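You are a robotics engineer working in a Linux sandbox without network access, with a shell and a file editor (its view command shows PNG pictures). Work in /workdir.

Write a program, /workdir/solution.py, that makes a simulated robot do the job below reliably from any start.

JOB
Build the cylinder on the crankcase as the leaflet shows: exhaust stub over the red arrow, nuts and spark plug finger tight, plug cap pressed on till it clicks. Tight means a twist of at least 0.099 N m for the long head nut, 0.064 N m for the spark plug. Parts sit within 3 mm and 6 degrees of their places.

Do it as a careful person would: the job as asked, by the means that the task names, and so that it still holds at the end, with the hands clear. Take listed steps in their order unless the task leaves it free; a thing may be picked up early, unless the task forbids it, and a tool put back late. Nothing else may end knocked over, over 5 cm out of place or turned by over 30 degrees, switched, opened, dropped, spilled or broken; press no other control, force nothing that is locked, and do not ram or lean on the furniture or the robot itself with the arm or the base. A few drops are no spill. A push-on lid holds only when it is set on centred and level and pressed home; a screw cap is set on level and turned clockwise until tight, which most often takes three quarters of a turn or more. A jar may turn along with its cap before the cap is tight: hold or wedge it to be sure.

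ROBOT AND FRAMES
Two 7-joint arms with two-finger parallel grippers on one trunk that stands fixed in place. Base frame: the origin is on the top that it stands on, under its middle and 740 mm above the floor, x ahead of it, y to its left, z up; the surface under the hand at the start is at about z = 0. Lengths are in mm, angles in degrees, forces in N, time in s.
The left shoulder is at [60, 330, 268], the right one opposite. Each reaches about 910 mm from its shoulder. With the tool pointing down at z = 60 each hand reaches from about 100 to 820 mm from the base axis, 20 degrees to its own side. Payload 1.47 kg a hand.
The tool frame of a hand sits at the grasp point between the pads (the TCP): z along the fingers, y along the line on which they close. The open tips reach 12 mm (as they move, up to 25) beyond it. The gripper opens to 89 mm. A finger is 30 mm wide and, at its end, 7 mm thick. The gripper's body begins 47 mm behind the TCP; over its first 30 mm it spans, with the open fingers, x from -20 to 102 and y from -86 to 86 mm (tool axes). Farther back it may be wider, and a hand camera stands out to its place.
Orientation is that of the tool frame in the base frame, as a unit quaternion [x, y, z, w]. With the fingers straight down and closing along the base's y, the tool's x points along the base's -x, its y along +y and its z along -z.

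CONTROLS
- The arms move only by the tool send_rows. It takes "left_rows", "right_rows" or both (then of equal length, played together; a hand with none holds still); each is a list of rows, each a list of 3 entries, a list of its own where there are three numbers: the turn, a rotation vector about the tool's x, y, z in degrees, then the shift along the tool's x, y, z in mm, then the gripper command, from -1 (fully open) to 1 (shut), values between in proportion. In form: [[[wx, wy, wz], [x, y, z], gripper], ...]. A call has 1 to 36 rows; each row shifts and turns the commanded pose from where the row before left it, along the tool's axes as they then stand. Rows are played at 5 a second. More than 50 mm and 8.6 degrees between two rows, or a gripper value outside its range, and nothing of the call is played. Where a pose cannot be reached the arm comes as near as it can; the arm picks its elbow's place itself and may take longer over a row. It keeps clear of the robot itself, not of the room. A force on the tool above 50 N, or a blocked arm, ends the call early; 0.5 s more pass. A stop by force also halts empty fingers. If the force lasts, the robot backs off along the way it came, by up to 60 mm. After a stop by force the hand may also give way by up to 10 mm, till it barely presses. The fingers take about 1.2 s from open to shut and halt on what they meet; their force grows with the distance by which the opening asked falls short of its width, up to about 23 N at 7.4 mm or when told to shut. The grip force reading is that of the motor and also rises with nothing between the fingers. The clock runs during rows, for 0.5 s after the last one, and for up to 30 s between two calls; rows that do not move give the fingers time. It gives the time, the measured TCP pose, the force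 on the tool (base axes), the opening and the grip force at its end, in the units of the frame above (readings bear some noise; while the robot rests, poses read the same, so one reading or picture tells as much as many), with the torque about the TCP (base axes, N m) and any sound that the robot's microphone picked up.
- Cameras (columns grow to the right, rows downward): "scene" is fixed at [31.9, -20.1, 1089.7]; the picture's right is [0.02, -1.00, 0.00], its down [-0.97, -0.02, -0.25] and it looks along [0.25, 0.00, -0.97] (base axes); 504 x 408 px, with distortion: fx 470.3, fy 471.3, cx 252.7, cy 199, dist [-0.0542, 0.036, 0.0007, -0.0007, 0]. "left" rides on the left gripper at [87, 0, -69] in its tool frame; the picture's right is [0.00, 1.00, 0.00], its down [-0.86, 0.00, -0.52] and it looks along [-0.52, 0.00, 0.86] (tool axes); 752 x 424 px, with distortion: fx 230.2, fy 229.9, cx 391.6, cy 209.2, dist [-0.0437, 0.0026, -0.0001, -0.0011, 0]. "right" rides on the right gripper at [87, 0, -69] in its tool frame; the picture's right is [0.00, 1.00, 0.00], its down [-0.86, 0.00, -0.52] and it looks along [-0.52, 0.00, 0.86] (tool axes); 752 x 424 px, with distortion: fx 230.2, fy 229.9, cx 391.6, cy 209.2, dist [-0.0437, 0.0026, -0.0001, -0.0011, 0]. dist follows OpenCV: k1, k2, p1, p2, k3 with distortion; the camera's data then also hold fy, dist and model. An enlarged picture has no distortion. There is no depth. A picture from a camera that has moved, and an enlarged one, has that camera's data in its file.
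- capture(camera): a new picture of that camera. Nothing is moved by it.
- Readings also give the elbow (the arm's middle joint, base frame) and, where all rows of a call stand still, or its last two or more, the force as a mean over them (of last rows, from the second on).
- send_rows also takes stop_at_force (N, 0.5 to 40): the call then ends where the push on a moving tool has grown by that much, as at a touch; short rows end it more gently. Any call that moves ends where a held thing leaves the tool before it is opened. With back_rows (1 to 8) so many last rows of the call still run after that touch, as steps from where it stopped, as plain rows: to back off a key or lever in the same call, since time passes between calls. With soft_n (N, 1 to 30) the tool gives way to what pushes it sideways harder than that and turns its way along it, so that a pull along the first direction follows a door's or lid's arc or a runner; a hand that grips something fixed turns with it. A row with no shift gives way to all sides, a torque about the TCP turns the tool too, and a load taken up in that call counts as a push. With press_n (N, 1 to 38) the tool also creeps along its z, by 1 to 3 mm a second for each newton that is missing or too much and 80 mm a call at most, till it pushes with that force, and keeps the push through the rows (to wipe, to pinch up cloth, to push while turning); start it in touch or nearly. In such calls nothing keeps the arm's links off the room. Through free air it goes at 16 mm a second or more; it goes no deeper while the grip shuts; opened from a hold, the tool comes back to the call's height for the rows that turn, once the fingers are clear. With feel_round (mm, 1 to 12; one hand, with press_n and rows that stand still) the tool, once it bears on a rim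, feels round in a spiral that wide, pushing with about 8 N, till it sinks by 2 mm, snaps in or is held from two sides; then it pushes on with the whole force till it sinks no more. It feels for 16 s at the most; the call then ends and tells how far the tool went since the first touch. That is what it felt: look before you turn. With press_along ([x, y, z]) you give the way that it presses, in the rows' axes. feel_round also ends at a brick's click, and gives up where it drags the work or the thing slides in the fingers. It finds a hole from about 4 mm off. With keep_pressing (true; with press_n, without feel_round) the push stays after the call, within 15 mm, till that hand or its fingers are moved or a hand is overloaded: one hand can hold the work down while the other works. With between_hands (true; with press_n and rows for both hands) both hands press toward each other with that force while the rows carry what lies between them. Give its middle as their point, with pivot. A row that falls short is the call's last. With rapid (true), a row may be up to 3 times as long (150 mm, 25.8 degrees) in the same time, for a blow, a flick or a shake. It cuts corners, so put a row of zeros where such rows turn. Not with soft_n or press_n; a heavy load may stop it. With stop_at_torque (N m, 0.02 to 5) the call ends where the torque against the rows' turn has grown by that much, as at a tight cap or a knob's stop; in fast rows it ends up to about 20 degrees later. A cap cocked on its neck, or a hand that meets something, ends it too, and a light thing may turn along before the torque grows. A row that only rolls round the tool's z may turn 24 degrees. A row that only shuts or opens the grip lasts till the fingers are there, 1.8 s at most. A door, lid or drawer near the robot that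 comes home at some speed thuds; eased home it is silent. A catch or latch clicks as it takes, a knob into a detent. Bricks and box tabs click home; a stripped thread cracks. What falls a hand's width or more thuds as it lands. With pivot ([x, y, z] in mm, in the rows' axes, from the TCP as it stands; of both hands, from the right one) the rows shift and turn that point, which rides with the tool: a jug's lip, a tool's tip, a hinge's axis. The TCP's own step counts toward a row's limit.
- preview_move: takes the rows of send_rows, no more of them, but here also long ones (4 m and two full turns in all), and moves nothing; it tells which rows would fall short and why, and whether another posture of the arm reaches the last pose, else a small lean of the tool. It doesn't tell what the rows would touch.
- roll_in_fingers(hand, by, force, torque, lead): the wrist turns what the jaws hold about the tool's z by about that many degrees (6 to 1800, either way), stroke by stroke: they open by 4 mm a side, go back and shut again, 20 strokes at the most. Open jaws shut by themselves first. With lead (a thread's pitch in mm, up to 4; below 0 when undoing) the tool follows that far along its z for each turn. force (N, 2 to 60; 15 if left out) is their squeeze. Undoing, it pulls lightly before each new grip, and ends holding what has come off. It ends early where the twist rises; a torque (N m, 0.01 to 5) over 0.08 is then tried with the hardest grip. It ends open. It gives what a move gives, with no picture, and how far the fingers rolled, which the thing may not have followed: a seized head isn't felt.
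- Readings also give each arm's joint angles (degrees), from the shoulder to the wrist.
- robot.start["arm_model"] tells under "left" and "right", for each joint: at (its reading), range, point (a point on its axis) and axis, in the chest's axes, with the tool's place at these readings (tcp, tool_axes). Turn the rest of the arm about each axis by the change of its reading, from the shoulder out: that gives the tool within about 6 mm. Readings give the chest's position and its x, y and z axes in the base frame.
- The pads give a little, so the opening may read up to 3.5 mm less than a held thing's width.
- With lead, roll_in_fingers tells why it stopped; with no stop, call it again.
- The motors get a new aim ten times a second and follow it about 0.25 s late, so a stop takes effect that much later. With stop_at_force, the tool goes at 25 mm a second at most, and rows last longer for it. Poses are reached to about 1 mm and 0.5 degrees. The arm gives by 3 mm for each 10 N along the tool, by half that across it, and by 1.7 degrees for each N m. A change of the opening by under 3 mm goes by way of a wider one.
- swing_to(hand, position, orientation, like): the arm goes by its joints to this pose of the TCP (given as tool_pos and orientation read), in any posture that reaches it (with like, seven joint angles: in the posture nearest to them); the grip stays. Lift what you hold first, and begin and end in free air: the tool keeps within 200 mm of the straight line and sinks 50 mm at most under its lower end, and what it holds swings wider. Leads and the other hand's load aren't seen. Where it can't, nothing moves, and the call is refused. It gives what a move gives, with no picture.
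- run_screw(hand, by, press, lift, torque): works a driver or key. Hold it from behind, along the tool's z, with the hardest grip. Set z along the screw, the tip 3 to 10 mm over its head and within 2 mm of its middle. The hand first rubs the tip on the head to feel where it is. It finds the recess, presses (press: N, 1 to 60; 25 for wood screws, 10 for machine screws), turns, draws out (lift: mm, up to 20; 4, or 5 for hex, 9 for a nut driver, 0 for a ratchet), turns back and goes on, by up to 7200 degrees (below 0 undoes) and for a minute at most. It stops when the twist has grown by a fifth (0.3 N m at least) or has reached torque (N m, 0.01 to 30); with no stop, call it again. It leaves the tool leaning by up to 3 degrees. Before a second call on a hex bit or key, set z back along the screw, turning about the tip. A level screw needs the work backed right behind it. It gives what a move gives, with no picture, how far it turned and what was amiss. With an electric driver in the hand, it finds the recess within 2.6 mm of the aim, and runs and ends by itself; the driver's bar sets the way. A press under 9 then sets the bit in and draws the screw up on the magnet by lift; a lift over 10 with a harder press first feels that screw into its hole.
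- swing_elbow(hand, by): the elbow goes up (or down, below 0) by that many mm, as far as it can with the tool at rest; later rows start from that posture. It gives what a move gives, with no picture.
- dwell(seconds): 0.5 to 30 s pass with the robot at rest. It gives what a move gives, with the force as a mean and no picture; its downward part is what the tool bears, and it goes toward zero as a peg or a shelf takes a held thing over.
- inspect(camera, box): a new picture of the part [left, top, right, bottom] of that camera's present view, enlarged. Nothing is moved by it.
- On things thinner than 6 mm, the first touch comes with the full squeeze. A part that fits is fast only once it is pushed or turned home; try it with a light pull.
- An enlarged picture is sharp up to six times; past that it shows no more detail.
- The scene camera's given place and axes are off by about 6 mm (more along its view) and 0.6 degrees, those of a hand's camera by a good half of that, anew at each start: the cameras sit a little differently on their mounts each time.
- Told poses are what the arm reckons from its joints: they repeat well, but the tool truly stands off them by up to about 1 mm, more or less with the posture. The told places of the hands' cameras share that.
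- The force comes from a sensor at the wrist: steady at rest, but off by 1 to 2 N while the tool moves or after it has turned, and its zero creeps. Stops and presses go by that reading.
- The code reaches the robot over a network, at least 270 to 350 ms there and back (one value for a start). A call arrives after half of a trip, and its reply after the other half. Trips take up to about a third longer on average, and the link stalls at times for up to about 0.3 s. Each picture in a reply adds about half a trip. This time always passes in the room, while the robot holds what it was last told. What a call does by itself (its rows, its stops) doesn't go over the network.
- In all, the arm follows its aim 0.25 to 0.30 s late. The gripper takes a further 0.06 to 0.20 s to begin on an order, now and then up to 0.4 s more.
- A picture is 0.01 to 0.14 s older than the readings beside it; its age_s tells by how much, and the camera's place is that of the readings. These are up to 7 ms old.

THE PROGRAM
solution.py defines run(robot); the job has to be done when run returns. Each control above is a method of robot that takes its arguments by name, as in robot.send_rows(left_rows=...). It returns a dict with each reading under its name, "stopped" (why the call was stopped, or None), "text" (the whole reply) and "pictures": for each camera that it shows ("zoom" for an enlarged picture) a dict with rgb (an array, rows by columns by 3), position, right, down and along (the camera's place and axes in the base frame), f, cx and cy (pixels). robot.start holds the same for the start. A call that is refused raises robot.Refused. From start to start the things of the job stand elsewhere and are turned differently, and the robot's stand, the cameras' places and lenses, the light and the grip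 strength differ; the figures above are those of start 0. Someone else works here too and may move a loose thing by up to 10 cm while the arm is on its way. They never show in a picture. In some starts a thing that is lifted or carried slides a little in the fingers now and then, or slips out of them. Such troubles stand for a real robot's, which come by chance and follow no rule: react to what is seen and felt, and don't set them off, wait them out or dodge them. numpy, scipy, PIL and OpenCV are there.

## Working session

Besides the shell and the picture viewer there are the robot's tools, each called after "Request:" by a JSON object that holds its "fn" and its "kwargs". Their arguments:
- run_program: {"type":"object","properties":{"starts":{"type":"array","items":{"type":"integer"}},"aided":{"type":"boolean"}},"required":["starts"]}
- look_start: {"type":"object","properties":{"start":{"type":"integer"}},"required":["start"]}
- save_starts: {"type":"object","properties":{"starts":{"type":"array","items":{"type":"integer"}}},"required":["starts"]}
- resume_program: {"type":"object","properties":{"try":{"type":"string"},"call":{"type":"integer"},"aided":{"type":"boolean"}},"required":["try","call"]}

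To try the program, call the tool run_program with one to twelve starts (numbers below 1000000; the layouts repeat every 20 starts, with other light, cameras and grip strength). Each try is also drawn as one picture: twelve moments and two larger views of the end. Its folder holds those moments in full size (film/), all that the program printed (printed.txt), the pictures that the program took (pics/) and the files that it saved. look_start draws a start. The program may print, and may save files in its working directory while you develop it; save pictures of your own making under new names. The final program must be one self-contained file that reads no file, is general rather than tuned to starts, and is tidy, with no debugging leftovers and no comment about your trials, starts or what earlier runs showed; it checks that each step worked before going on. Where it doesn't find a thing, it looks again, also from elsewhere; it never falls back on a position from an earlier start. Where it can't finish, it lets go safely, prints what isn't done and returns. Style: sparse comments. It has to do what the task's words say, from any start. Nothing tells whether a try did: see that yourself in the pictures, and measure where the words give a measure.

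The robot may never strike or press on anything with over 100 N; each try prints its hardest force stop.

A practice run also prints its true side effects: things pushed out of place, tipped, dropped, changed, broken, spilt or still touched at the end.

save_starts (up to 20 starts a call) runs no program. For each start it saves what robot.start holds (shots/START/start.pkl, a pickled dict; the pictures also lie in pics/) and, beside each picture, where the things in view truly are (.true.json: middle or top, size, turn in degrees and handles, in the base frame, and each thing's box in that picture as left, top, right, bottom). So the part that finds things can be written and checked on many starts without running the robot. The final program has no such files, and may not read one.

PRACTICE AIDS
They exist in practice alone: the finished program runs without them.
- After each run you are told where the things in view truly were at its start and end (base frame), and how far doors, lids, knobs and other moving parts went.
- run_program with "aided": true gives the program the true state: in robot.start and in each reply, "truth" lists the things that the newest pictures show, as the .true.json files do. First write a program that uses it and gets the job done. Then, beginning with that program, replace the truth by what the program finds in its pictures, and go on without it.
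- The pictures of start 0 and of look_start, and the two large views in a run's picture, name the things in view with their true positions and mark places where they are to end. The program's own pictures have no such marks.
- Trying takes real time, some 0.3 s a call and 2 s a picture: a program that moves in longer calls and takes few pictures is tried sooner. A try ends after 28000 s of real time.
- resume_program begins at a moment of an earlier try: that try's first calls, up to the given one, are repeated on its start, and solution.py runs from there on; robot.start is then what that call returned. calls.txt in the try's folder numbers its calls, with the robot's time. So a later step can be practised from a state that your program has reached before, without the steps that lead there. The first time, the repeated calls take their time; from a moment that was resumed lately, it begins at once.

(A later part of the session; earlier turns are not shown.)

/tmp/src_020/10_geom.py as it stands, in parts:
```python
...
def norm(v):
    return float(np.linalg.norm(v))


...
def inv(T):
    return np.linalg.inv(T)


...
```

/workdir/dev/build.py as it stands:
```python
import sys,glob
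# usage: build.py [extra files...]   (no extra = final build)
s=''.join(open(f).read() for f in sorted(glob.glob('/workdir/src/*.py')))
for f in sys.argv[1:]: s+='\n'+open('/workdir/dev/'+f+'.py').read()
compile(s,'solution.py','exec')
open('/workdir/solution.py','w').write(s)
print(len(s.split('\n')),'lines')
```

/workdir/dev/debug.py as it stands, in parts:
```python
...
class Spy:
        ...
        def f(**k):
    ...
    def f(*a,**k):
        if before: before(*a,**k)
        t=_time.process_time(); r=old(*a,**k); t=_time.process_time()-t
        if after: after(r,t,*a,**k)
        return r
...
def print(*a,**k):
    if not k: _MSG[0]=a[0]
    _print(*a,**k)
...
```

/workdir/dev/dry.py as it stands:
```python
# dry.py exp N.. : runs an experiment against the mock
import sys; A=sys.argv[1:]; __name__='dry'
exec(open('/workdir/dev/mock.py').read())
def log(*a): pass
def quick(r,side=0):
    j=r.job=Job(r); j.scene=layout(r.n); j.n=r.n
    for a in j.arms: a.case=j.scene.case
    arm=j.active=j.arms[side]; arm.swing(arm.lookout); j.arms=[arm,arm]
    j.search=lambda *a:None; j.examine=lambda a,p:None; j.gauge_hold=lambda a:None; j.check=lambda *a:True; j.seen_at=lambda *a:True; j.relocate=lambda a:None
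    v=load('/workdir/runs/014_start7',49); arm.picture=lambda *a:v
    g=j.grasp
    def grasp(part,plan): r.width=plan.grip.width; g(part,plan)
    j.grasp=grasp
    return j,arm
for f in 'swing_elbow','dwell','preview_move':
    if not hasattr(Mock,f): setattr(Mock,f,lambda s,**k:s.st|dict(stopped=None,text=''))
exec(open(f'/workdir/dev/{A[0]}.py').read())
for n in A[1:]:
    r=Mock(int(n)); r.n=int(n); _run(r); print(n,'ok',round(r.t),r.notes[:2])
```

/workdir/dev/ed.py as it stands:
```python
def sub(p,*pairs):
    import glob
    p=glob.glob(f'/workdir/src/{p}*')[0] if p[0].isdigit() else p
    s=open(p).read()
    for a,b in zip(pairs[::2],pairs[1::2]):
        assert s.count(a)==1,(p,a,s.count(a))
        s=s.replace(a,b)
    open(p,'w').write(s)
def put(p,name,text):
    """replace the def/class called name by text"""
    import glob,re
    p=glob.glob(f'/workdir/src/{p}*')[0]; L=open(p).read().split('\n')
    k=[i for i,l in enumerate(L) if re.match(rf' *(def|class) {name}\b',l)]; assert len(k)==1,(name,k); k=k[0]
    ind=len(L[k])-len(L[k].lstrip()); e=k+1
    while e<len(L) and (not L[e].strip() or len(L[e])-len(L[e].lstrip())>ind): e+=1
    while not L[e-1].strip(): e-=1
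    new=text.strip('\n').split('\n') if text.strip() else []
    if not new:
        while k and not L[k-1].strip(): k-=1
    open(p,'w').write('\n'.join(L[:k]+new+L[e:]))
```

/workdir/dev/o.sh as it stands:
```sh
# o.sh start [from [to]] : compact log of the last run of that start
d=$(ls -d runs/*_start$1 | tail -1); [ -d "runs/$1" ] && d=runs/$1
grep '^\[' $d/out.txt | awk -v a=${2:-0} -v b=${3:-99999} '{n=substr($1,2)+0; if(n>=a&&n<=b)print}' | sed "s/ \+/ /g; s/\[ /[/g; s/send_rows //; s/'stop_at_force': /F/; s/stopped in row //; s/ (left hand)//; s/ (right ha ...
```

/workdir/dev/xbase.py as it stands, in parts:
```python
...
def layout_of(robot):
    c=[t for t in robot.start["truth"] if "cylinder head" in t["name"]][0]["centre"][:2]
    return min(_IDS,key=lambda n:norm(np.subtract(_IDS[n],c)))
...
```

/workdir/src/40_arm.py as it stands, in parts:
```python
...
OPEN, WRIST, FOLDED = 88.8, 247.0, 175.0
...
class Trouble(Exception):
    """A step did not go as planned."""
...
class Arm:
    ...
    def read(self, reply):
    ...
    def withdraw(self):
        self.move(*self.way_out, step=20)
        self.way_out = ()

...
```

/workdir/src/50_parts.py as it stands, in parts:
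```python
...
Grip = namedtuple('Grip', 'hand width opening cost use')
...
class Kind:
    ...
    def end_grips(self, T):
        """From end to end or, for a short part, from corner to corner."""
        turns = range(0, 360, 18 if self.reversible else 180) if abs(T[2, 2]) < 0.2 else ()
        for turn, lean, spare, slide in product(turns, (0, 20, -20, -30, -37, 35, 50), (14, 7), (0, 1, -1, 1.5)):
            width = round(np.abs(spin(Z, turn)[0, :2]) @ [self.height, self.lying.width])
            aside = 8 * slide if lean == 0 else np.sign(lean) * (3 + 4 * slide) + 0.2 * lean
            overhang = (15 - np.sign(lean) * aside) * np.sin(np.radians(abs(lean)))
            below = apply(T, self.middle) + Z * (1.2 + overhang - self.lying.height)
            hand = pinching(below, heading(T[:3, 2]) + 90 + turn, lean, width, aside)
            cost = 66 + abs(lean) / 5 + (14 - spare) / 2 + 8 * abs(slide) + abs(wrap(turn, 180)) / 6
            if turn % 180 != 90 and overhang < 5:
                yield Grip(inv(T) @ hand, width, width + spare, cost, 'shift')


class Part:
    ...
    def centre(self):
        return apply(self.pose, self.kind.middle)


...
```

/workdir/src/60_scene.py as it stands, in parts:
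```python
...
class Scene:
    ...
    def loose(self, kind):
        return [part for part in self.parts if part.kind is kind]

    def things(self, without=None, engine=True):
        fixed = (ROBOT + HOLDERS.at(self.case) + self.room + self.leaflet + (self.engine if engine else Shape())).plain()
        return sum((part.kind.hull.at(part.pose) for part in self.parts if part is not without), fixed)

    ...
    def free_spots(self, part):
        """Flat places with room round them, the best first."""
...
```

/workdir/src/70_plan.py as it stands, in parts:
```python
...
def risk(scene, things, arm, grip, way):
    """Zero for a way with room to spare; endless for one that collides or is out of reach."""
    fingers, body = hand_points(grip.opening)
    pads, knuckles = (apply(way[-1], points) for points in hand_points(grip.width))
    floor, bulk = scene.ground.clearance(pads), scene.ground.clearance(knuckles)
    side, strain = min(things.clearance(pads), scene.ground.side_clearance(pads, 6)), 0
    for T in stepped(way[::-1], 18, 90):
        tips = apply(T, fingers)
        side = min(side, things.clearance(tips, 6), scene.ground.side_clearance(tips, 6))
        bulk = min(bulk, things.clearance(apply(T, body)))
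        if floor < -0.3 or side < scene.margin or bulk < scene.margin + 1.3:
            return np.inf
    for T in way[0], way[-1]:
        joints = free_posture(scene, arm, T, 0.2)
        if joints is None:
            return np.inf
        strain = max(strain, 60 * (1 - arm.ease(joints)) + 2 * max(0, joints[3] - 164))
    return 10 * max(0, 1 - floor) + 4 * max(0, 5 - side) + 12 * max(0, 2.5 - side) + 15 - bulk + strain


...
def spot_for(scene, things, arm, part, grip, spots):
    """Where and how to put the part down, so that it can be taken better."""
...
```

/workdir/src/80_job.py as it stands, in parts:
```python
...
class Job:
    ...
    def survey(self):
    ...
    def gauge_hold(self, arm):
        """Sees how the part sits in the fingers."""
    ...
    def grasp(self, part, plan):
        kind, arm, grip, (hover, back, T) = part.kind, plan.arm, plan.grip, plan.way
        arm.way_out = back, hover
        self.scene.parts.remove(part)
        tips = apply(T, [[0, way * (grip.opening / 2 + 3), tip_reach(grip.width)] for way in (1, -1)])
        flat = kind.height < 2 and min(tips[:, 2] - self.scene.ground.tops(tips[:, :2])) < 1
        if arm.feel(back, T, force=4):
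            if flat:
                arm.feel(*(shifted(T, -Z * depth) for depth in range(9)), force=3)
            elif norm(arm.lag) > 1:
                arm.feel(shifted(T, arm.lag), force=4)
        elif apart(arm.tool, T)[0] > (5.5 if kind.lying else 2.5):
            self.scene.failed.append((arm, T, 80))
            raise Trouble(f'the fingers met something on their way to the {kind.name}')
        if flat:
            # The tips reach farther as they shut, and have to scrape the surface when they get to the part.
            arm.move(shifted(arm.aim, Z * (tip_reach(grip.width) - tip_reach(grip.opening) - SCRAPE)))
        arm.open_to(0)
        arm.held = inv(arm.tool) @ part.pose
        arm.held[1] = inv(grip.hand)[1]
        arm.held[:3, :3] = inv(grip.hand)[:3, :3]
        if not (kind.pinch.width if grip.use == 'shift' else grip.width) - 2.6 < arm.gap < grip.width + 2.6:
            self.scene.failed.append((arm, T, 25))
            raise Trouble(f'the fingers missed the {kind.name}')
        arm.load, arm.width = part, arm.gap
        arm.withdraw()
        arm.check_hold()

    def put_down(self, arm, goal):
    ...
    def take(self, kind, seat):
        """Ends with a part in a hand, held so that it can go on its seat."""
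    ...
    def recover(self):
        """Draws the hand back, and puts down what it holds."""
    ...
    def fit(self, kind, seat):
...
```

```bash
cd /workdir && cat > /tmp/e.py <<'E'
exec(open('dev/ed.py').read())
sub('70','12 * max(0, 2.5 - side)','20 * max(0, 3 - side)')
sub('80','''            self.scene.failed.append((arm, T, 80))
            raise Trouble(f'the fingers met something on their way to the {kind.name}')
        if flat''','''            self.scene.failed += [(either, T, 80) for either in self.arms]
            raise Trouble(f'the fingers met something on their way to the {kind.name}')
        if flat''')
sub('50','(1.2 + overhang','(1.8 + overhang')
E
python3 /tmp/e.py
cat > dev/e7.py <<'E'
def _down(job,arm):
    part=arm.load; grip=Grip(inv(arm.held),round(arm.width),min(OPEN,round(arm.width)+9),0,'stand')
    g=spot_for(job.scene,job.scene.things(),arm,part,grip,job.scene.free_spots(part))[1]
    if g is None: print('NOSPOT',part.kind.name)
    job.put_down(arm,part.pose if g is None else g); return part
def _try(job,f,n=3):
    for _ in range(n):
        try: return f()
        except Trouble as e: print(e); job.recover()
def _only(job,kind,xy):
    for p in job.scene.loose(kind): p.tries=9
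    if job.scene.loose(kind): min(job.scene.loose(kind),key=lambda p:norm(p.centre[:2]-xy)).tries=0
def _flat(job,kind,scrapes,fit):
    global SCRAPE
    log('== flat',kind.name)
    part=_try(job,lambda:_down(job,job.take(kind,kind.seats[0])[0]))
    for SCRAPE in scrapes:
        log('scrape',SCRAPE)
        _only(job,kind,part.centre[:2])
        def go():
            arm,goal=job.take(kind,kind.seats[0]); job.gauge_hold(arm); return _down(job,arm)
        part=_try(job,go,1) or part
    SCRAPE=2.0; _only(job,kind,part.centre[:2])
    if fit: _try(job,lambda:(job.fit(kind,kind.seats[0]),job.active.withdraw()),1)
_r0=Arm.reaches
def _r(a,way,op):
    r=_r0(a,way,op); log('   reach',a.side,r,way[-1],op); return r
Arm.reaches=_r
def _run(robot):
    dry=isinstance(getattr(robot,'notes'),list)
    n=robot.n if dry else layout_of(robot)
    if dry: job=quick(robot)[0]; job.arms=[job.arms[0],Arm(robot,'right')]; job.arms[1].case=job.scene.case
    else: job=Job(robot); job.survey()
    F={2:base_gasket,4:head_gasket,6:washer,5:base_gasket,10:head_gasket,14:washer}
    if n in F: return _flat(job,F[n],(2,1,3) if n in(2,4,6) else (2,3,1),True)
    for kind,xy in {0:[(nut,(142,-271)),(washer,(210,-305))],11:[(nut,(198,-146))]}[n]:
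        log('==',kind.name); _only(job,kind,xy)
        def go():
            arm,goal=job.take(kind,kind.seats[0]); return _down(job,arm)
        _try(job,go)
E
timeout 550 python3 dev/dry.py e7 2 11 > /tmp/d1 2>&1 & timeout 550 python3 dev/dry.py e7 0 6 4; wait; cat /tmp/d1; python3 dev/build.py debug xbase e7
```

```text
0 ok 81 []
6 ok 126 []
4 ok 129 []
2 ok 149 []
11 ok 79 []
1958 lines
```

Request:
{"fn": "run_program", "kwargs": {"starts": [100,120,111,131,102,104,106,105,110,114], "aided": true}}

```text
start 100: the program ran to its end; ended at 271 s after 119 calls; force stops 0; side effects: none; picture: runs/022_start100/film.png
truly, at the start (base frame, mm): green base gasket middle [233.0, 295.0, 18.0], turned -90.0 degrees; black cylinder barrel middle [359.0, 160.0, 43.0], turned -90.0 degrees; copper head gasket middle [360.0, 295.0, 18.0], turned -90.0 degrees; cylinder head middle [233.0, 173.0, 22.0], turned 122.0 degrees; hollow dowel middle [363.0, 17.0, 17.0], turned -82.0 degrees; head washer middle [210.0, -140.0, 18.0], turned -90.0 degrees; head washer middle [210.0, -195.0, 18.0], turned -90.0 degrees; head washer middle [210.0, -250.0, 18.0], turned -90.0 degrees; head washer middle [210.0, -305.0, 18.0], turned -90.0 degrees; long head nut middle [142.0, -271.0, 7.0], turned 82.0 degrees; long head nut middle [307.0, -322.0, 20.0], turned 155.0 degrees; long head nut middle [457.0, -356.0, 7.0], turned 87.0 degrees; long head nut middle [413.0, -17.0, 20.0], turned 121.0 degrees; red plug cap middle [332.0, -173.0, 38.0], turned 31.0 degrees; cylinder leaflet middle [570.0, -61.0, 133.0], turned -91.0 degrees; crankcase stand middle [250.0, -10.0, 93.0], turned -90.0 degrees
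truly, at the end (base frame, mm): green base gasket middle [233.0, 295.0, 18.0], turned -90.0 degrees; black cylinder barrel middle [359.0, 160.0, 43.0], turned -90.0 degrees; copper head gasket middle [360.0, 295.0, 18.0], turned -90.0 degrees; cylinder head middle [233.0, 173.0, 22.0], turned 122.0 degrees; hollow dowel middle [363.0, 17.0, 17.0], turned -82.0 degrees; head washer middle [210.0, -250.0, 18.0], turned -90.0 degrees; head washer middle [401.0, -159.0, 11.0], turned -60.0 degrees; long head nut middle [400.0, -99.0, 20.0], turned -150.0 degrees; long head nut middle [307.0, -322.0, 20.0], turned 155.0 degrees; long head nut middle [457.0, -356.0, 7.0], turned 87.0 degrees; long head nut middle [413.0, -17.0, 20.0], turned 122.0 degrees; spark plug middle [138.0, -126.0, 32.0], turned 120.0 degrees; red plug cap middle [332.0, -173.0, 38.0], turned 31.0 degrees; cylinder leaflet middle [570.0, -61.0, 133.0], turned -91.0 degrees; cylinder parts board middle [295.0, -10.0, 12.0], turned -90.0 degrees; crankcase stand middle [250.0, -10.0, 93.0], turned -90.0 degrees

start 120: the program ran to its end; ended at 587 s after 228 calls; force stops 0; side effects: none; picture: runs/022_start120/film.png
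truly, at the start (base frame, mm): green base gasket middle [233.0, 295.0, 18.0], turned -90.0 degrees; black cylinder barrel middle [359.0, 160.0, 43.0], turned -90.0 degrees; copper head gasket middle [360.0, 295.0, 18.0], turned -90.0 degrees; cylinder head middle [233.0, 173.0, 22.0], turned 122.0 degrees; hollow dowel middle [150.0, 40.0, 7.0], turned -176.0 degrees; hollow dowel middle [363.0, 17.0, 17.0], turned -82.0 degrees; head washer middle [210.0, -140.0, 18.0], turned -90.0 degrees; head washer middle [210.0, -195.0, 18.0], turned -90.0 degrees; head washer middle [210.0, -250.0, 18.0], turned -90.0 degrees; head washer middle [210.0, -305.0, 18.0], turned -90.0 degrees; long head nut middle [142.0, -271.0, 7.0], turned 82.0 degrees; long head nut middle [307.0, -322.0, 20.0], turned 155.0 degrees; long head nut middle [457.0, -356.0, 7.0], turned 87.0 degrees; long head nut middle [413.0, -17.0, 20.0], turned 122.0 degrees; spark plug middle [138.0, -126.0, 32.0], turned 120.0 degrees; red plug cap middle [332.0, -173.0, 38.0], turned 31.0 degrees
truly, at the end (base frame, mm): green base gasket middle [233.0, 295.0, 18.0], turned -90.0 degrees; black cylinder barrel middle [359.0, 160.0, 43.0], turned -90.0 degrees; copper head gasket middle [360.0, 295.0, 18.0], turned -90.0 degrees; cylinder head middle [233.0, 173.0, 22.0], turned 122.0 degrees; hollow dowel middle [150.0, 40.0, 7.0], turned -176.0 degrees; hollow dowel middle [363.0, 17.0, 17.0], turned -82.0 degrees; head washer middle [210.0, -140.0, 18.0], turned -90.0 degrees; head washer middle [210.0, -195.0, 18.0], turned -90.0 degrees; head washer middle [210.0, -250.0, 18.0], turned -90.0 degrees; head washer middle [210.0, -296.0, 15.0], turned -77.0 degrees; long head nut middle [402.0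, -159.0, 20.0], turned 120.0 degrees; long head nut middle [307.0, -322.0, 20.0], turned 155.0 degrees; long head nut middle [457.0, -356.0, 7.0], turned 87.0 degrees; long head nut middle [413.0, -17.0, 20.0], turned 122.0 degrees; spark plug middle [138.0, -126.0, 32.0], turned 120.0 degrees; red plug cap middle [332.0, -173.0, 38.0], turned 31.0 degrees
the fingers met something on their way to the nut
the fingers met something on their way to the nut
the fingers missed the washer
no hand can get at the washer
no hand can get at the washer

start 111: the program ran to its end; ended at 286 s after 113 calls; force stops 0; side effects: none; picture: runs/022_start111/film.png
truly, at the start (base frame, mm): green base gasket middle [283.0, 345.0, 18.0], turned -90.0 degrees; black cylinder barrel middle [442.0, 190.0, 43.0], turned -12.0 degrees; copper head gasket middle [410.0, 345.0, 18.0], turned -90.0 degrees; cylinder head middle [196.0, 221.0, 20.0], turned 164.0 degrees; hollow dowel middle [322.0, -92.0, 17.0], turned 162.0 degrees; hollow dowel middle [292.0, -292.0, 17.0], turned 8.0 degrees; head washer middle [260.0, -90.0, 18.0], turned -90.0 degrees; head washer middle [260.0, -145.0, 18.0], turned -90.0 degrees; head washer middle [260.0, -200.0, 18.0], turned -90.0 degrees; head washer middle [260.0, -255.0, 18.0], turned -90.0 degrees; long head nut middle [242.0, 138.0, 20.0], turned -38.0 degrees; long head nut middle [442.0, 53.0, 20.0], turned -50.0 degrees; long head nut middle [489.0, -295.0, 10.0], turned -62.0 degrees; long head nut middle [198.0, -146.0, 7.0], turned -46.0 degrees; spark plug middle [223.0, -279.0, 42.0], turned -40.0 degrees; red plug cap middle [222.0, -218.0, 38.0], turned -160.0 degrees
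truly, at the end (base frame, mm): green base gasket middle [283.0, 345.0, 18.0], turned -90.0 degrees; black cylinder barrel middle [442.0, 190.0, 43.0], turned -12.0 degrees; copper head gasket middle [410.0, 345.0, 18.0], turned -90.0 degrees; cylinder head middle [196.0, 221.0, 20.0], turned 164.0 degrees; hollow dowel middle [322.0, -92.0, 17.0], turned 162.0 degrees; hollow dowel middle [292.0, -292.0, 17.0], turned 8.0 degrees; head washer middle [260.0, -90.0, 18.0], turned -90.0 degrees; head washer middle [260.0, -145.0, 18.0], turned -90.0 degrees; head washer middle [260.0, -200.0, 18.0], turned -90.0 degrees; head washer middle [260.0, -255.0, 18.0], turned -90.0 degrees; long head nut middle [242.0, 138.0, 20.0], turned -38.0 degrees; long head nut middle [442.0, 53.0, 20.0], turned -49.0 degrees; long head nut middle [489.0, -295.0, 10.0], turned -62.0 degrees; long head nut middle [415.0, -20.0, 20.0], turned 1.0 degrees; spark plug middle [223.0, -279.0, 42.0], turned -40.0 degrees; red plug cap middle [222.0, -218.0, 38.0], turned -160.0 degrees
the fingers met something on their way to the nut

start 131: the program ran to its end; ended at 271 s after 106 calls; force stops 0; side effects: none; picture: runs/022_start131/film.png
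truly, at the start (base frame, mm): green base gasket middle [283.0, 345.0, 18.0], turned -90.0 degrees; black cylinder barrel middle [442.0, 191.0, 43.0], turned -12.0 degrees; copper head gasket middle [410.0, 345.0, 18.0], turned -90.0 degrees; cylinder head middle [196.0, 221.0, 20.0], turned 164.0 degrees; hollow dowel middle [322.0, -92.0, 17.0], turned 162.0 degrees; hollow dowel middle [292.0, -292.0, 17.0], turned 8.0 degrees; head washer middle [260.0, -90.0, 18.0], turned -90.0 degrees; head washer middle [260.0, -145.0, 18.0], turned -90.0 degrees; head washer middle [260.0, -200.0, 18.0], turned -90.0 degrees; head washer middle [260.0, -255.0, 18.0], turned -90.0 degrees; long head nut middle [242.0, 138.0, 20.0], turned -38.0 degrees; long head nut middle [442.0, 53.0, 20.0], turned -49.0 degrees; long head nut middle [489.0, -295.0, 10.0], turned -62.0 degrees; long head nut middle [198.0, -146.0, 7.0], turned -46.0 degrees; spark plug middle [223.0, -279.0, 42.0], turned -40.0 degrees; red plug cap middle [222.0, -218.0, 38.0], turned -160.0 degrees
truly, at the end (base frame, mm): green base gasket middle [283.0, 345.0, 18.0], turned -90.0 degrees; black cylinder barrel middle [442.0, 191.0, 43.0], turned -12.0 degrees; copper head gasket middle [410.0, 345.0, 18.0], turned -90.0 degrees; cylinder head middle [196.0, 221.0, 20.0], turned 164.0 degrees; hollow dowel middle [322.0, -92.0, 17.0], turned 162.0 degrees; hollow dowel middle [292.0, -292.0, 17.0], turned 8.0 degrees; head washer middle [260.0, -90.0, 18.0], turned -90.0 degrees; head washer middle [260.0, -145.0, 18.0], turned -90.0 degrees; head washer middle [260.0, -200.0, 18.0], turned -90.0 degrees; head washer middle [260.0, -255.0, 18.0], turned -90.0 degrees; long head nut middle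 [242.0, 138.0, 20.0], turned -38.0 degrees; long head nut middle [442.0, 53.0, 20.0], turned -49.0 degrees; long head nut middle [489.0, -295.0, 10.0], turned -62.0 degrees; long head nut middle [416.0, -20.0, 20.0], turned 0.0 degrees; spark plug middle [223.0, -279.0, 42.0], turned -40.0 degrees; red plug cap middle [222.0, -218.0, 38.0], turned -160.0 degrees

start 102: the program ran to its end; ended at 359 s after 158 calls; force stops 1, the hardest at 50 N; side effects: none; picture: runs/022_start102/film.png
truly, at the start (base frame, mm): green base gasket middle [283.0, 295.0, 18.0], turned -90.0 degrees; black cylinder barrel middle [409.0, 160.0, 43.0], turned -90.0 degrees; copper head gasket middle [410.0, 295.0, 18.0], turned -90.0 degrees; cylinder head middle [237.0, 174.0, 22.0], turned 131.0 degrees; hollow dowel middle [224.0, -338.0, 17.0], turned -136.0 degrees; hollow dowel middle [273.0, -103.0, 17.0], turned -151.0 degrees; head washer middle [260.0, -140.0, 18.0], turned -90.0 degrees; head washer middle [260.0, -195.0, 18.0], turned -90.0 degrees; head washer middle [260.0, -250.0, 18.0], turned -90.0 degrees; head washer middle [260.0, -305.0, 18.0], turned -90.0 degrees; long head nut middle [356.0, -187.0, 20.0], turned 125.0 degrees; long head nut middle [473.0, -233.0, 20.0], turned 65.0 degrees; long head nut middle [177.0, -336.0, 10.0], turned 8.0 degrees; long head nut middle [163.0, -154.0, 10.0], turned -73.0 degrees; spark plug middle [413.0, -88.0, 42.0], turned 57.0 degrees; red plug cap middle [241.0, -382.0, 38.0], turned -178.0 degrees
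truly, at the end (base frame, mm): green base gasket middle [619.0, -399.0, 1.0], turned -151.0 degrees; black cylinder barrel middle [409.0, 160.0, 43.0], turned -90.0 degrees; copper head gasket middle [410.0, 295.0, 18.0], turned -90.0 degrees; cylinder head middle [237.0, 174.0, 22.0], turned 131.0 degrees; hollow dowel middle [224.0, -338.0, 17.0], turned -136.0 degrees; hollow dowel middle [273.0, -103.0, 17.0], turned -151.0 degrees; head washer middle [260.0, -140.0, 18.0], turned -90.0 degrees; head washer middle [260.0, -195.0, 18.0], turned -90.0 degrees; head washer middle [260.0, -250.0, 18.0], turned -90.0 degrees; head washer middle [260.0, -305.0, 18.0], turned -90.0 degrees; long head nut middle [356.0, -187.0, 20.0], turned 125.0 degrees; long head nut middle [473.0, -233.0, 20.0], turned 65.0 degrees; long head nut middle [177.0, -336.0, 10.0], turned 8.0 degrees; long head nut middle [163.0, -154.0, 10.0], turned -73.0 degrees; spark plug middle [413.0, -88.0, 42.0], turned 57.0 degrees; red plug cap middle [241.0, -382.0, 38.0], turned -178.0 degrees
the fingers missed the base gasket
the fingers missed the base gasket
the fingers missed the base gasket
DEV ABORT Missing('a base gasket was not found')

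start 104: the program ran to its end; ended at 160 s after 74 calls; force stops 0; side effects: none; picture: runs/022_start104/film.png
truly, at the start (base frame, mm): green base gasket middle [283.0, 395.0, 18.0], turned -90.0 degrees; black cylinder barrel middle [409.0, 276.0, 43.0], turned 47.0 degrees; copper head gasket middle [410.0, 395.0, 18.0], turned -90.0 degrees; cylinder head middle [248.0, 275.0, 22.0], turned -100.0 degrees; hollow dowel middle [351.0, -136.0, 17.0], turned -59.0 degrees; hollow dowel middle [172.0, -22.0, 7.0], turned -8.0 degrees; head washer middle [260.0, -40.0, 18.0], turned -90.0 degrees; head washer middle [260.0, -95.0, 18.0], turned -90.0 degrees; head washer middle [260.0, -150.0, 18.0], turned -90.0 degrees; head washer middle [260.0, -205.0, 18.0], turned -90.0 degrees; long head nut middle [437.0, 132.0, 20.0], turned -112.0 degrees; long head nut middle [382.0, -33.0, 20.0], turned 76.0 degrees; long head nut middle [381.0, -192.0, 20.0], turned 28.0 degrees; long head nut middle [432.0, -17.0, 20.0], turned 104.0 degrees; spark plug middle [419.0, -98.0, 42.0], turned -147.0 degrees; red plug cap middle [424.0, -273.0, 38.0], turned -168.0 degrees
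truly, at the end (base frame, mm): green base gasket middle [283.0, 395.0, 18.0], turned -90.0 degrees; black cylinder barrel middle [409.0, 276.0, 43.0], turned 47.0 degrees; copper head gasket middle [461.0, 398.0, 14.0], turned -93.0 degrees; cylinder head middle [248.0, 275.0, 22.0], turned -100.0 degrees; hollow dowel middle [351.0, -136.0, 17.0], turned -59.0 degrees; hollow dowel middle [172.0, -22.0, 7.0], turned -8.0 degrees; head washer middle [260.0, -40.0, 18.0], turned -90.0 degrees; head washer middle [260.0, -95.0, 18.0], turned -90.0 degrees; head washer middle [260.0, -150.0, 18.0], turned -90.0 degrees; head washer middle [260.0, -205.0, 18.0], turned -90.0 degrees; long head nut middle [437.0, 132.0, 20.0], turned -112.0 degrees; long head nut middle [382.0, -33.0, 20.0], turned 76.0 degrees; long head nut middle [381.0, -192.0, 20.0], turned 28.0 degrees; long head nut middle [432.0, -17.0, 20.0], turned 104.0 degrees; spark plug middle [419.0, -98.0, 42.0], turned -147.0 degrees; red plug cap middle [424.0, -273.0, 38.0], turned -168.0 degrees
the fingers missed the head gasket
the fingers missed the head gasket
the fingers missed the head gasket
DEV ABORT AttributeError("'NoneType' object has no attribute 'centre'")

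start 106: the program ran to its end; ended at 237 s after 92 calls; force stops 0; side effects: none; picture: runs/022_start106/film.png
truly, at the start (base frame, mm): green base gasket middle [283.0, 345.0, 18.0], turned -90.0 degrees; black cylinder barrel middle [433.0, 58.0, 43.0], turned -178.0 degrees; copper head gasket middle [410.0, 345.0, 18.0], turned -90.0 degrees; cylinder head middle [203.0, 192.0, 21.0], turned -61.0 degrees; hollow dowel middle [164.0, -206.0, 7.0], turned -4.0 degrees; hollow dowel middle [179.0, 30.0, 7.0], turned -66.0 degrees; head washer middle [260.0, -90.0, 18.0], turned -90.0 degrees; head washer middle [260.0, -145.0, 18.0], turned -90.0 degrees; head washer middle [260.0, -200.0, 18.0], turned -90.0 degrees; head washer middle [260.0, -255.0, 18.0], turned -90.0 degrees; long head nut middle [223.0, -221.0, 20.0], turned 165.0 degrees; long head nut middle [392.0, -311.0, 20.0], turned 84.0 degrees; long head nut middle [334.0, -264.0, 20.0], turned -177.0 degrees; long head nut middle [435.0, -274.0, 20.0], turned -110.0 degrees; spark plug middle [451.0, -83.0, 42.0], turned -67.0 degrees; red plug cap middle [464.0, -165.0, 38.0], turned -61.0 degrees
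truly, at the end (base frame, mm): green base gasket middle [283.0, 345.0, 18.0], turned -90.0 degrees; black cylinder barrel middle [433.0, 58.0, 43.0], turned -178.0 degrees; copper head gasket middle [410.0, 345.0, 18.0], turned -90.0 degrees; cylinder head middle [203.0, 192.0, 21.0], turned -61.0 degrees; hollow dowel middle [164.0, -206.0, 7.0], turned -4.0 degrees; hollow dowel middle [179.0, 30.0, 7.0], turned -66.0 degrees; head washer middle [260.0, -90.0, 18.0], turned -90.0 degrees; head washer middle [260.0, -145.0, 18.0], turned -90.0 degrees; head washer middle [345.0, -82.0, 11.0], turned -89.0 degrees; head washer middle [260.0, -255.0, 18.0], turned -90.0 degrees; long head nut middle [223.0, -221.0, 20.0], turned 166.0 degrees; long head nut middle [392.0, -311.0, 20.0], turned 84.0 degrees; long head nut middle [334.0, -264.0, 20.0], turned -177.0 degrees; long head nut middle [435.0, -274.0, 20.0], turned -110.0 degrees; spark plug middle [451.0, -83.0, 42.0], turned -67.0 degrees; red plug cap middle [464.0, -165.0, 38.0], turned -61.0 degrees
the fingers missed the washer
the fingers missed the washer
the fingers missed the washer
the fingers missed the washer

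start 105: the program ran to its end; ended at 214 s after 92 calls; force stops 0; side effects: none; picture: runs/022_start105/film.png
truly, at the start (base frame, mm): green base gasket middle [233.0, 295.0, 18.0], turned -90.0 degrees; black cylinder barrel middle [351.0, 176.0, 43.0], turned 103.0 degrees; copper head gasket middle [360.0, 295.0, 18.0], turned -90.0 degrees; cylinder head middle [204.0, 182.0, 22.0], turned 71.0 degrees; hollow dowel middle [408.0, -34.0, 17.0], turned 9.0 degrees; hollow dowel middle [144.0, -163.0, 7.0], turned -71.0 degrees; head washer middle [210.0, -140.0, 18.0], turned -90.0 degrees; head washer middle [210.0, -195.0, 18.0], turned -90.0 degrees; head washer middle [210.0, -250.0, 18.0], turned -90.0 degrees; head washer middle [210.0, -305.0, 18.0], turned -90.0 degrees; long head nut middle [274.0, -248.0, 20.0], turned -114.0 degrees; long head nut middle [229.0, -399.0, 20.0], turned 123.0 degrees; long head nut middle [304.0, -200.0, 20.0], turned 174.0 degrees; long head nut middle [342.0, 12.0, 20.0], turned -179.0 degrees; spark plug middle [117.0, -199.0, 32.0], turned 99.0 degrees; red plug cap middle [425.0, -295.0, 38.0], turned -11.0 degrees
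truly, at the end (base frame, mm): green base gasket middle [574.0, -388.0, 1.0], turned -178.0 degrees; black cylinder barrel middle [351.0, 176.0, 43.0], turned 103.0 degrees; copper head gasket middle [360.0, 295.0, 18.0], turned -90.0 degrees; cylinder head middle [204.0, 182.0, 22.0], turned 71.0 degrees; hollow dowel middle [408.0, -34.0, 17.0], turned 9.0 degrees; hollow dowel middle [144.0, -163.0, 7.0], turned -71.0 degrees; head washer middle [210.0, -140.0, 18.0], turned -90.0 degrees; head washer middle [210.0, -195.0, 18.0], turned -90.0 degrees; head washer middle [210.0, -250.0, 18.0], turned -90.0 degrees; head washer middle [210.0, -305.0, 18.0], turned -90.0 degrees; long head nut middle [274.0, -248.0, 20.0], turned -114.0 degrees; long head nut middle [229.0, -399.0, 20.0], turned 123.0 degrees; long head nut middle [304.0, -200.0, 20.0], turned 174.0 degrees; long head nut middle [342.0, 12.0, 20.0], turned -179.0 degrees; spark plug middle [117.0, -199.0, 32.0], turned 99.0 degrees; red plug cap middle [425.0, -295.0, 38.0], turned -11.0 degrees
the fingers missed the base gasket
the fingers missed the base gasket
the fingers missed the base gasket
the fingers missed the base gasket

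start 110: the program ran to its end; ended at 224 s after 92 calls; force stops 0; side effects: none; picture: runs/022_start110/film.png
truly, at the start (base frame, mm): green base gasket middle [283.0, 345.0, 18.0], turned -90.0 degrees; black cylinder barrel middle [403.0, 190.0, 43.0], turned 21.0 degrees; copper head gasket middle [410.0, 345.0, 18.0], turned -90.0 degrees; cylinder head middle [273.0, 180.0, 22.0], turned 91.0 degrees; hollow dowel middle [196.0, -101.0, 7.0], turned -35.0 degrees; hollow dowel middle [470.0, -130.0, 17.0], turned 1.0 degrees; head washer middle [260.0, -90.0, 18.0], turned -90.0 degrees; head washer middle [260.0, -145.0, 18.0], turned -90.0 degrees; head washer middle [260.0, -200.0, 18.0], turned -90.0 degrees; head washer middle [260.0, -255.0, 18.0], turned -90.0 degrees; long head nut middle [338.0, -287.0, 20.0], turned 164.0 degrees; long head nut middle [403.0, -131.0, 20.0], turned 167.0 degrees; long head nut middle [438.0, -227.0, 20.0], turned 92.0 degrees; long head nut middle [187.0, -248.0, 10.0], turned 126.0 degrees; spark plug middle [428.0, 45.0, 42.0], turned -128.0 degrees; red plug cap middle [200.0, -287.0, 28.0], turned 45.0 degrees
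truly, at the end (base frame, mm): green base gasket middle [283.0, 345.0, 18.0], turned -90.0 degrees; black cylinder barrel middle [403.0, 190.0, 43.0], turned 21.0 degrees; copper head gasket middle [595.0, 394.0, 1.0], turned -91.0 degrees; cylinder head middle [273.0, 180.0, 22.0], turned 91.0 degrees; hollow dowel middle [196.0, -101.0, 7.0], turned -35.0 degrees; hollow dowel middle [470.0, -130.0, 17.0], turned 1.0 degrees; head washer middle [260.0, -90.0, 18.0], turned -90.0 degrees; head washer middle [260.0, -145.0, 18.0], turned -90.0 degrees; head washer middle [260.0, -200.0, 18.0], turned -90.0 degrees; head washer middle [260.0, -255.0, 18.0], turned -90.0 degrees; long head nut middle [338.0, -287.0, 20.0], turned 164.0 degrees; long head nut middle [403.0, -131.0, 20.0], turned 167.0 degrees; long head nut middle [438.0, -227.0, 20.0], turned 92.0 degrees; long head nut middle [187.0, -248.0, 10.0], turned 126.0 degrees; spark plug middle [428.0, 45.0, 42.0], turned -128.0 degrees; red plug cap middle [200.0, -287.0, 28.0], turned 45.0 degrees
the fingers missed the head gasket
the fingers missed the head gasket
the fingers missed the head gasket
the fingers missed the head gasket

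start 114: the program ran to its end; ended at 282 s after 110 calls; force stops 0; side effects: none; picture: runs/022_start114/film.png
truly, at the start (base frame, mm): green base gasket middle [283.0, 295.0, 18.0], turned -90.0 degrees; black cylinder barrel middle [447.0, 5.0, 43.0], turned -174.0 degrees; copper head gasket middle [410.0, 295.0, 18.0], turned -90.0 degrees; cylinder head middle [346.0, 145.0, 22.0], turned 137.0 degrees; hollow dowel middle [461.0, -200.0, 17.0], turned 80.0 degrees; hollow dowel middle [417.0, -238.0, 17.0], turned -55.0 degrees; head washer middle [260.0, -140.0, 18.0], turned -90.0 degrees; head washer middle [260.0, -195.0, 18.0], turned -90.0 degrees; head washer middle [260.0, -250.0, 18.0], turned -90.0 degrees; head washer middle [260.0, -305.0, 18.0], turned -90.0 degrees; long head nut middle [448.0, -111.0, 20.0], turned -108.0 degrees; long head nut middle [352.0, -347.0, 20.0], turned -163.0 degrees; long head nut middle [226.0, -225.0, 20.0], turned -17.0 degrees; long head nut middle [193.0, -150.0, 10.0], turned 76.0 degrees; spark plug middle [200.0, -266.0, 32.0], turned -91.0 degrees; red plug cap middle [164.0, -75.0, 28.0], turned -154.0 degrees
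truly, at the end (base frame, mm): green base gasket middle [283.0, 295.0, 18.0], turned -90.0 degrees; black cylinder barrel middle [447.0, 5.0, 43.0], turned -174.0 degrees; copper head gasket middle [410.0, 295.0, 18.0], turned -90.0 degrees; cylinder head middle [346.0, 145.0, 22.0], turned 137.0 degrees; hollow dowel middle [461.0, -200.0, 17.0], turned 80.0 degrees; hollow dowel middle [417.0, -238.0, 17.0], turned -55.0 degrees; head washer middle [309.0, -160.0, 11.0], turned -88.0 degrees; head washer middle [260.0, -195.0, 18.0], turned -90.0 degrees; head washer middle [260.0, -250.0, 18.0], turned -90.0 degrees; head washer middle [260.0, -305.0, 18.0], turned -90.0 degrees; long head nut middle [448.0, -111.0, 20.0], turned -108.0 degrees; long head nut middle [352.0, -347.0, 20.0], turned -163.0 degrees; long head nut middle [226.0, -225.0, 20.0], turned -17.0 degrees; long head nut middle [193.0, -150.0, 10.0], turned 76.0 degrees; spark plug middle [200.0, -266.0, 32.0], turned -91.0 degrees; red plug cap middle [164.0, -75.0, 28.0], turned -154.0 degrees
the fingers missed the washer
the fingers missed the washer
the fingers missed the washer
the fingers missed the washer
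```

```bash
cd /workdir; for s in 106 104; do W=200 sh dev/o.sh $s | awk '/== flat/{f=1} f' | grep -v " scan" | head -24; done; W=250 sh dev/o.sh 102 | grep -B3 -A3 -i "50\b.*N\|above\|block" | head -20
```

```text
[39 74s] == flat washer
[39 74s] plan left fit 32.43 [261. -200.4 38. ] y-0 open 28 -> [269.9 69.6 185. ] y15
[43 93s] plan left fit 18.43 [261. -200.4 38. ] y-0 open 28 -> [269.9 69.6 185. ] y15
[45 100s] rec washer v23 [261. -200.4 17.8] 1.0 [259.2 -199.5 17. ] T[0.8 -0.5 0.2] y0 t0
[45 100s] plan left fit 13.71 [259.2 -199.5 38. ] y-0 open 28 -> [269.9 69.6 185. ] y15
[49 112s] grasped 16.1 [0.6 0. -0.7] [48.6 27.2 23.8 102.8 -13.2 52.7 78. ]
[51 119s] > {F3} [16: touch] [343.3 -79.4 35.2] [0.3 0.0 0.4] 16.1
[53 123s] put down [343.8 -79.5 15.7] [34.6 14.7 21.5 120. -7.3 46.3 60.4]
[53 123s] scrape 2
[53 123s] plan left fit 18.48 [343.8 -79.5 35. ] y-15 open 28 -> [269.9 69.6 189. ] y-15
[55 126s] rec washer v24 [343.8 -79.5 10.8] 1.0 [343.7 -79.5 10. ] T[0.3 -0.5 0.2] y0 t0
[55 126s] plan left fit 18.1 [343.7 -79.5 35. ] y-15 open 28 -> [269.9 69.6 189. ] y-15
[56 133s] > {F4} [17: touch] [343.8 -78.9 34.7] [0.0 0.3 0.8] 27.6
[58 136s] RECOVER the fingers missed the washer [344.7 -80. 35.7] y-15 t179.9 0.0 [35.4 24.4 20. 121.7 -14. 36. 50.4]
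[60 143s] scrape 1
[63 147s] rec washer v26 [340. -76. 11.1] 1.0 [342.1 -80.4 10. ] T[1.9 -0.6 0.2] y1 t0
[63 147s] plan left fit 18.35 [342.1 -80.4 35. ] y-45 open 28 -> [269.9 69.6 189. ] y-45
[65 155s] rec washer v27 [342.1 -80.4 10.8] 1.0 [343.1 -80.4 10. ] T[0.9 -0.6 0.2] y1 t0
[65 155s] plan left fit 18.11 [343.1 -80.4 35. ] y-45 open 28 -> [269.9 69.6 189. ] y-45
[67 163s] > {F3} [4: touch] [343.0 -80.2 34.9] [0.2 0.1 1.0] 27.6
[69 166s] RECOVER the fingers missed the washer [343.4 -81.1 35.7] y-45 t179.8 0.0 [36. 24.2 19.6 121.8 -13.7 35.9 19.8]
[71 173s] scrape 3
[74 178s] rec washer v29 [340. -78. 11.1] 1.0 [341.5 -81.5 10. ] T[1.5 -0.5 0.2] y0 t0
[74 178s] plan left fit 19.1 [341.5 -81.5 35. ] y-75 open 28 -> [269.9 69.6 189. ] y-75
[44 82s] == flat head gasket
[44 82s] plan left fit 34.35 [409.1 394.1 37.4] y90 open 74 -> [299.6 89.8 159.4] y-0
[48 96s] plan left fit 20.35 [409.1 394.1 37.4] y90 open 74 -> [299.6 89.8 159.4] y-0
[50 100s] rec head gasket v27 [409.1 394.1 17.5] 0.99 [409.6 394.3 17. ] T[0.4 0.7 0.5] y0 t0
[50 100s] plan left fit 18.86 [409.6 394.3 37.4] y90 open 74 -> [299.6 89.8 159.4] y-0
[53 108s] > {} [1: the held thing left the tool] [410.4 394.7 42.6] [0.0 0.1 0.0] 0.0
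[53 108s] RECOVER the fingers missed the head gasket [410.4 394.7 42.6] y90 t179.7 0.0 [-6.4 0.9 -4. 152.2 -0.1 27. 79.7]
[58 117s] rec head gasket v29 [430. 396. 10.7] 0.99 [430.1 393.9 17. ] T[0.9 1.1 0.5] y0 t0
[58 117s] plan left fit 20.38 [430.1 393.9 37.4] y90 open 74 -> [299.6 89.8 159.4] y-0
[60 123s] rec head gasket v30 [430.1 393.9 17.5] 0.99 [430.5 393.9 17. ] T[0.5 1.1 0.5] y0 t0
[60 123s] plan left fit 18.88 [430.5 393.9 37.4] y90 open 74 -> [299.6 89.8 159.4] y-0
[63 131s] > {} [1: the held thing left the tool] [432.9 394.4 42.9] [-0.3 -0.3 0.4] 0.0
[63 131s] RECOVER the fingers missed the head gasket [432.9 394.4 42.9] y90 t179.7 0.0 [-5.7 4.1 -4. 148.2 0.7 27.4 79.4]
[68 140s] rec head gasket v32 [456. 394. 10.7] 0.98 [459.6 393.5 13.5] y88 t10.1 T[1.3 0.5 0. ] y-2 t10
[68 140s] plan left fit 14.3 [463.1 393.5 33.6] y-2 t169.9 az-179 open 74 -> [299.6 89.8 159.4] y-90
[70 147s] rec head gasket v33 [459.7 393.5 14. ] 0.98 [459.9 393.6 13.7] y88 t10.2 T[1. 0.4 -0.1] y-2 t10
[70 147s] plan left fit 12.01 [463.5 393.7 33.7] y-2 t169.8 az-180 open 74 -> [299.6 89.8 159.4] y-90
[72 154s] RECOVER the fingers missed the head gasket [464.6 393.8 36.3] y-2 t170.2 0.0 [4.2 15.1 -12.5 132.4 2.8 42.6 -12.7]
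[74 160s] scrape 2
[74 160s] Traceback (most recent call last):
[74 160s] end real 272
[42 85s] rec base gasket v24 [281.4 293.6 17.5] 1.0 [284.3 293.5 17. ] y89 t0.0 T[-1.3 1.5 0.5] y0 t0
[42 85s] plan right fit 24.53 [284.3 293.5 27.9] y89 open 88.8 -> [301. -11.4 82.9] y89
[46 94s] grasped 80.0 [-0.2 0. 0.6] [60.2 46.6 15.6 71. -12.4 63.8 -13.1]
[50 111s] put down [555.6 -338.9 4.9] y30 t0.0 [8.9 15. -10.1 120.7 3.9 44.5 -33.9]
[50 111s] scrape 2
[50 111s] plan right fit 18.14 [555.6 -338.9 15.4] y30 open 88.8 -> [301. -11.4 87.4] y89
[52 113s] rec base gasket v25 [555.6 -338.9 0.5] 1.0 [558.5 -337.5 0. ] y30 t0.0 T[-0.5 1.5 0.5] y-59 t0
[52 113s] plan right fit 18.14 [558.5 -337.5 15.4] y30 open 88.8 -> [301. -11.4 87.4] y89
[54 121s] > {F3} [8: touch] [559.8 -335.1 12.2] [-0.3 0.2 0.8] 88.8
--
[74 168s] rec base gasket v31 [592.7 -364.4 9.7] 1.0 [595.9 -365.7 0. ] y30 t0.0 T[-0.9 1.7 0.5] y-60 t0
[74 168s] plan right fit 18.08 [595.9 -365.7 15.4] y30 open 88.8 -> [301. -11.4 87.4] y89
[76 176s] > {F3} [5: touch] [595.9 -366.5 12.5] [-0.2 0.1 0.2] 88.8
[78 181s] > {} [stops so far: 1 the hardest at 50 N 2: the force on the tool passed its limit at 50 N (the readings are from after the stop)] [601.3 -365.8 25.5] [0.0 0.2 0.4] 0.0
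[78 181s] RECOVER the fingers missed the base gasket [601.3 -365.8 25.5] y30 t179.4 0.0 [2.8 30.4 -6.9 112. 5.3 37.3 -37.1]
[83 191s] rec base gasket v33 [578. -394. 10.7] 0.25 [607. -419.7 -0. ] T[12. 20.7 0.5] y-61 t0
[83 191s] scan v32 missing [(base gasket 1)]
--
[120 270s] rec dowel v48 [270. -106. 19.8] 0.92 [272.8 -105.1 10. ] T[0.2 2.1 -0. ] y-61 t0
[121 270s] rec dowel v49 [484. -116. 19.8] 0.0 None
```

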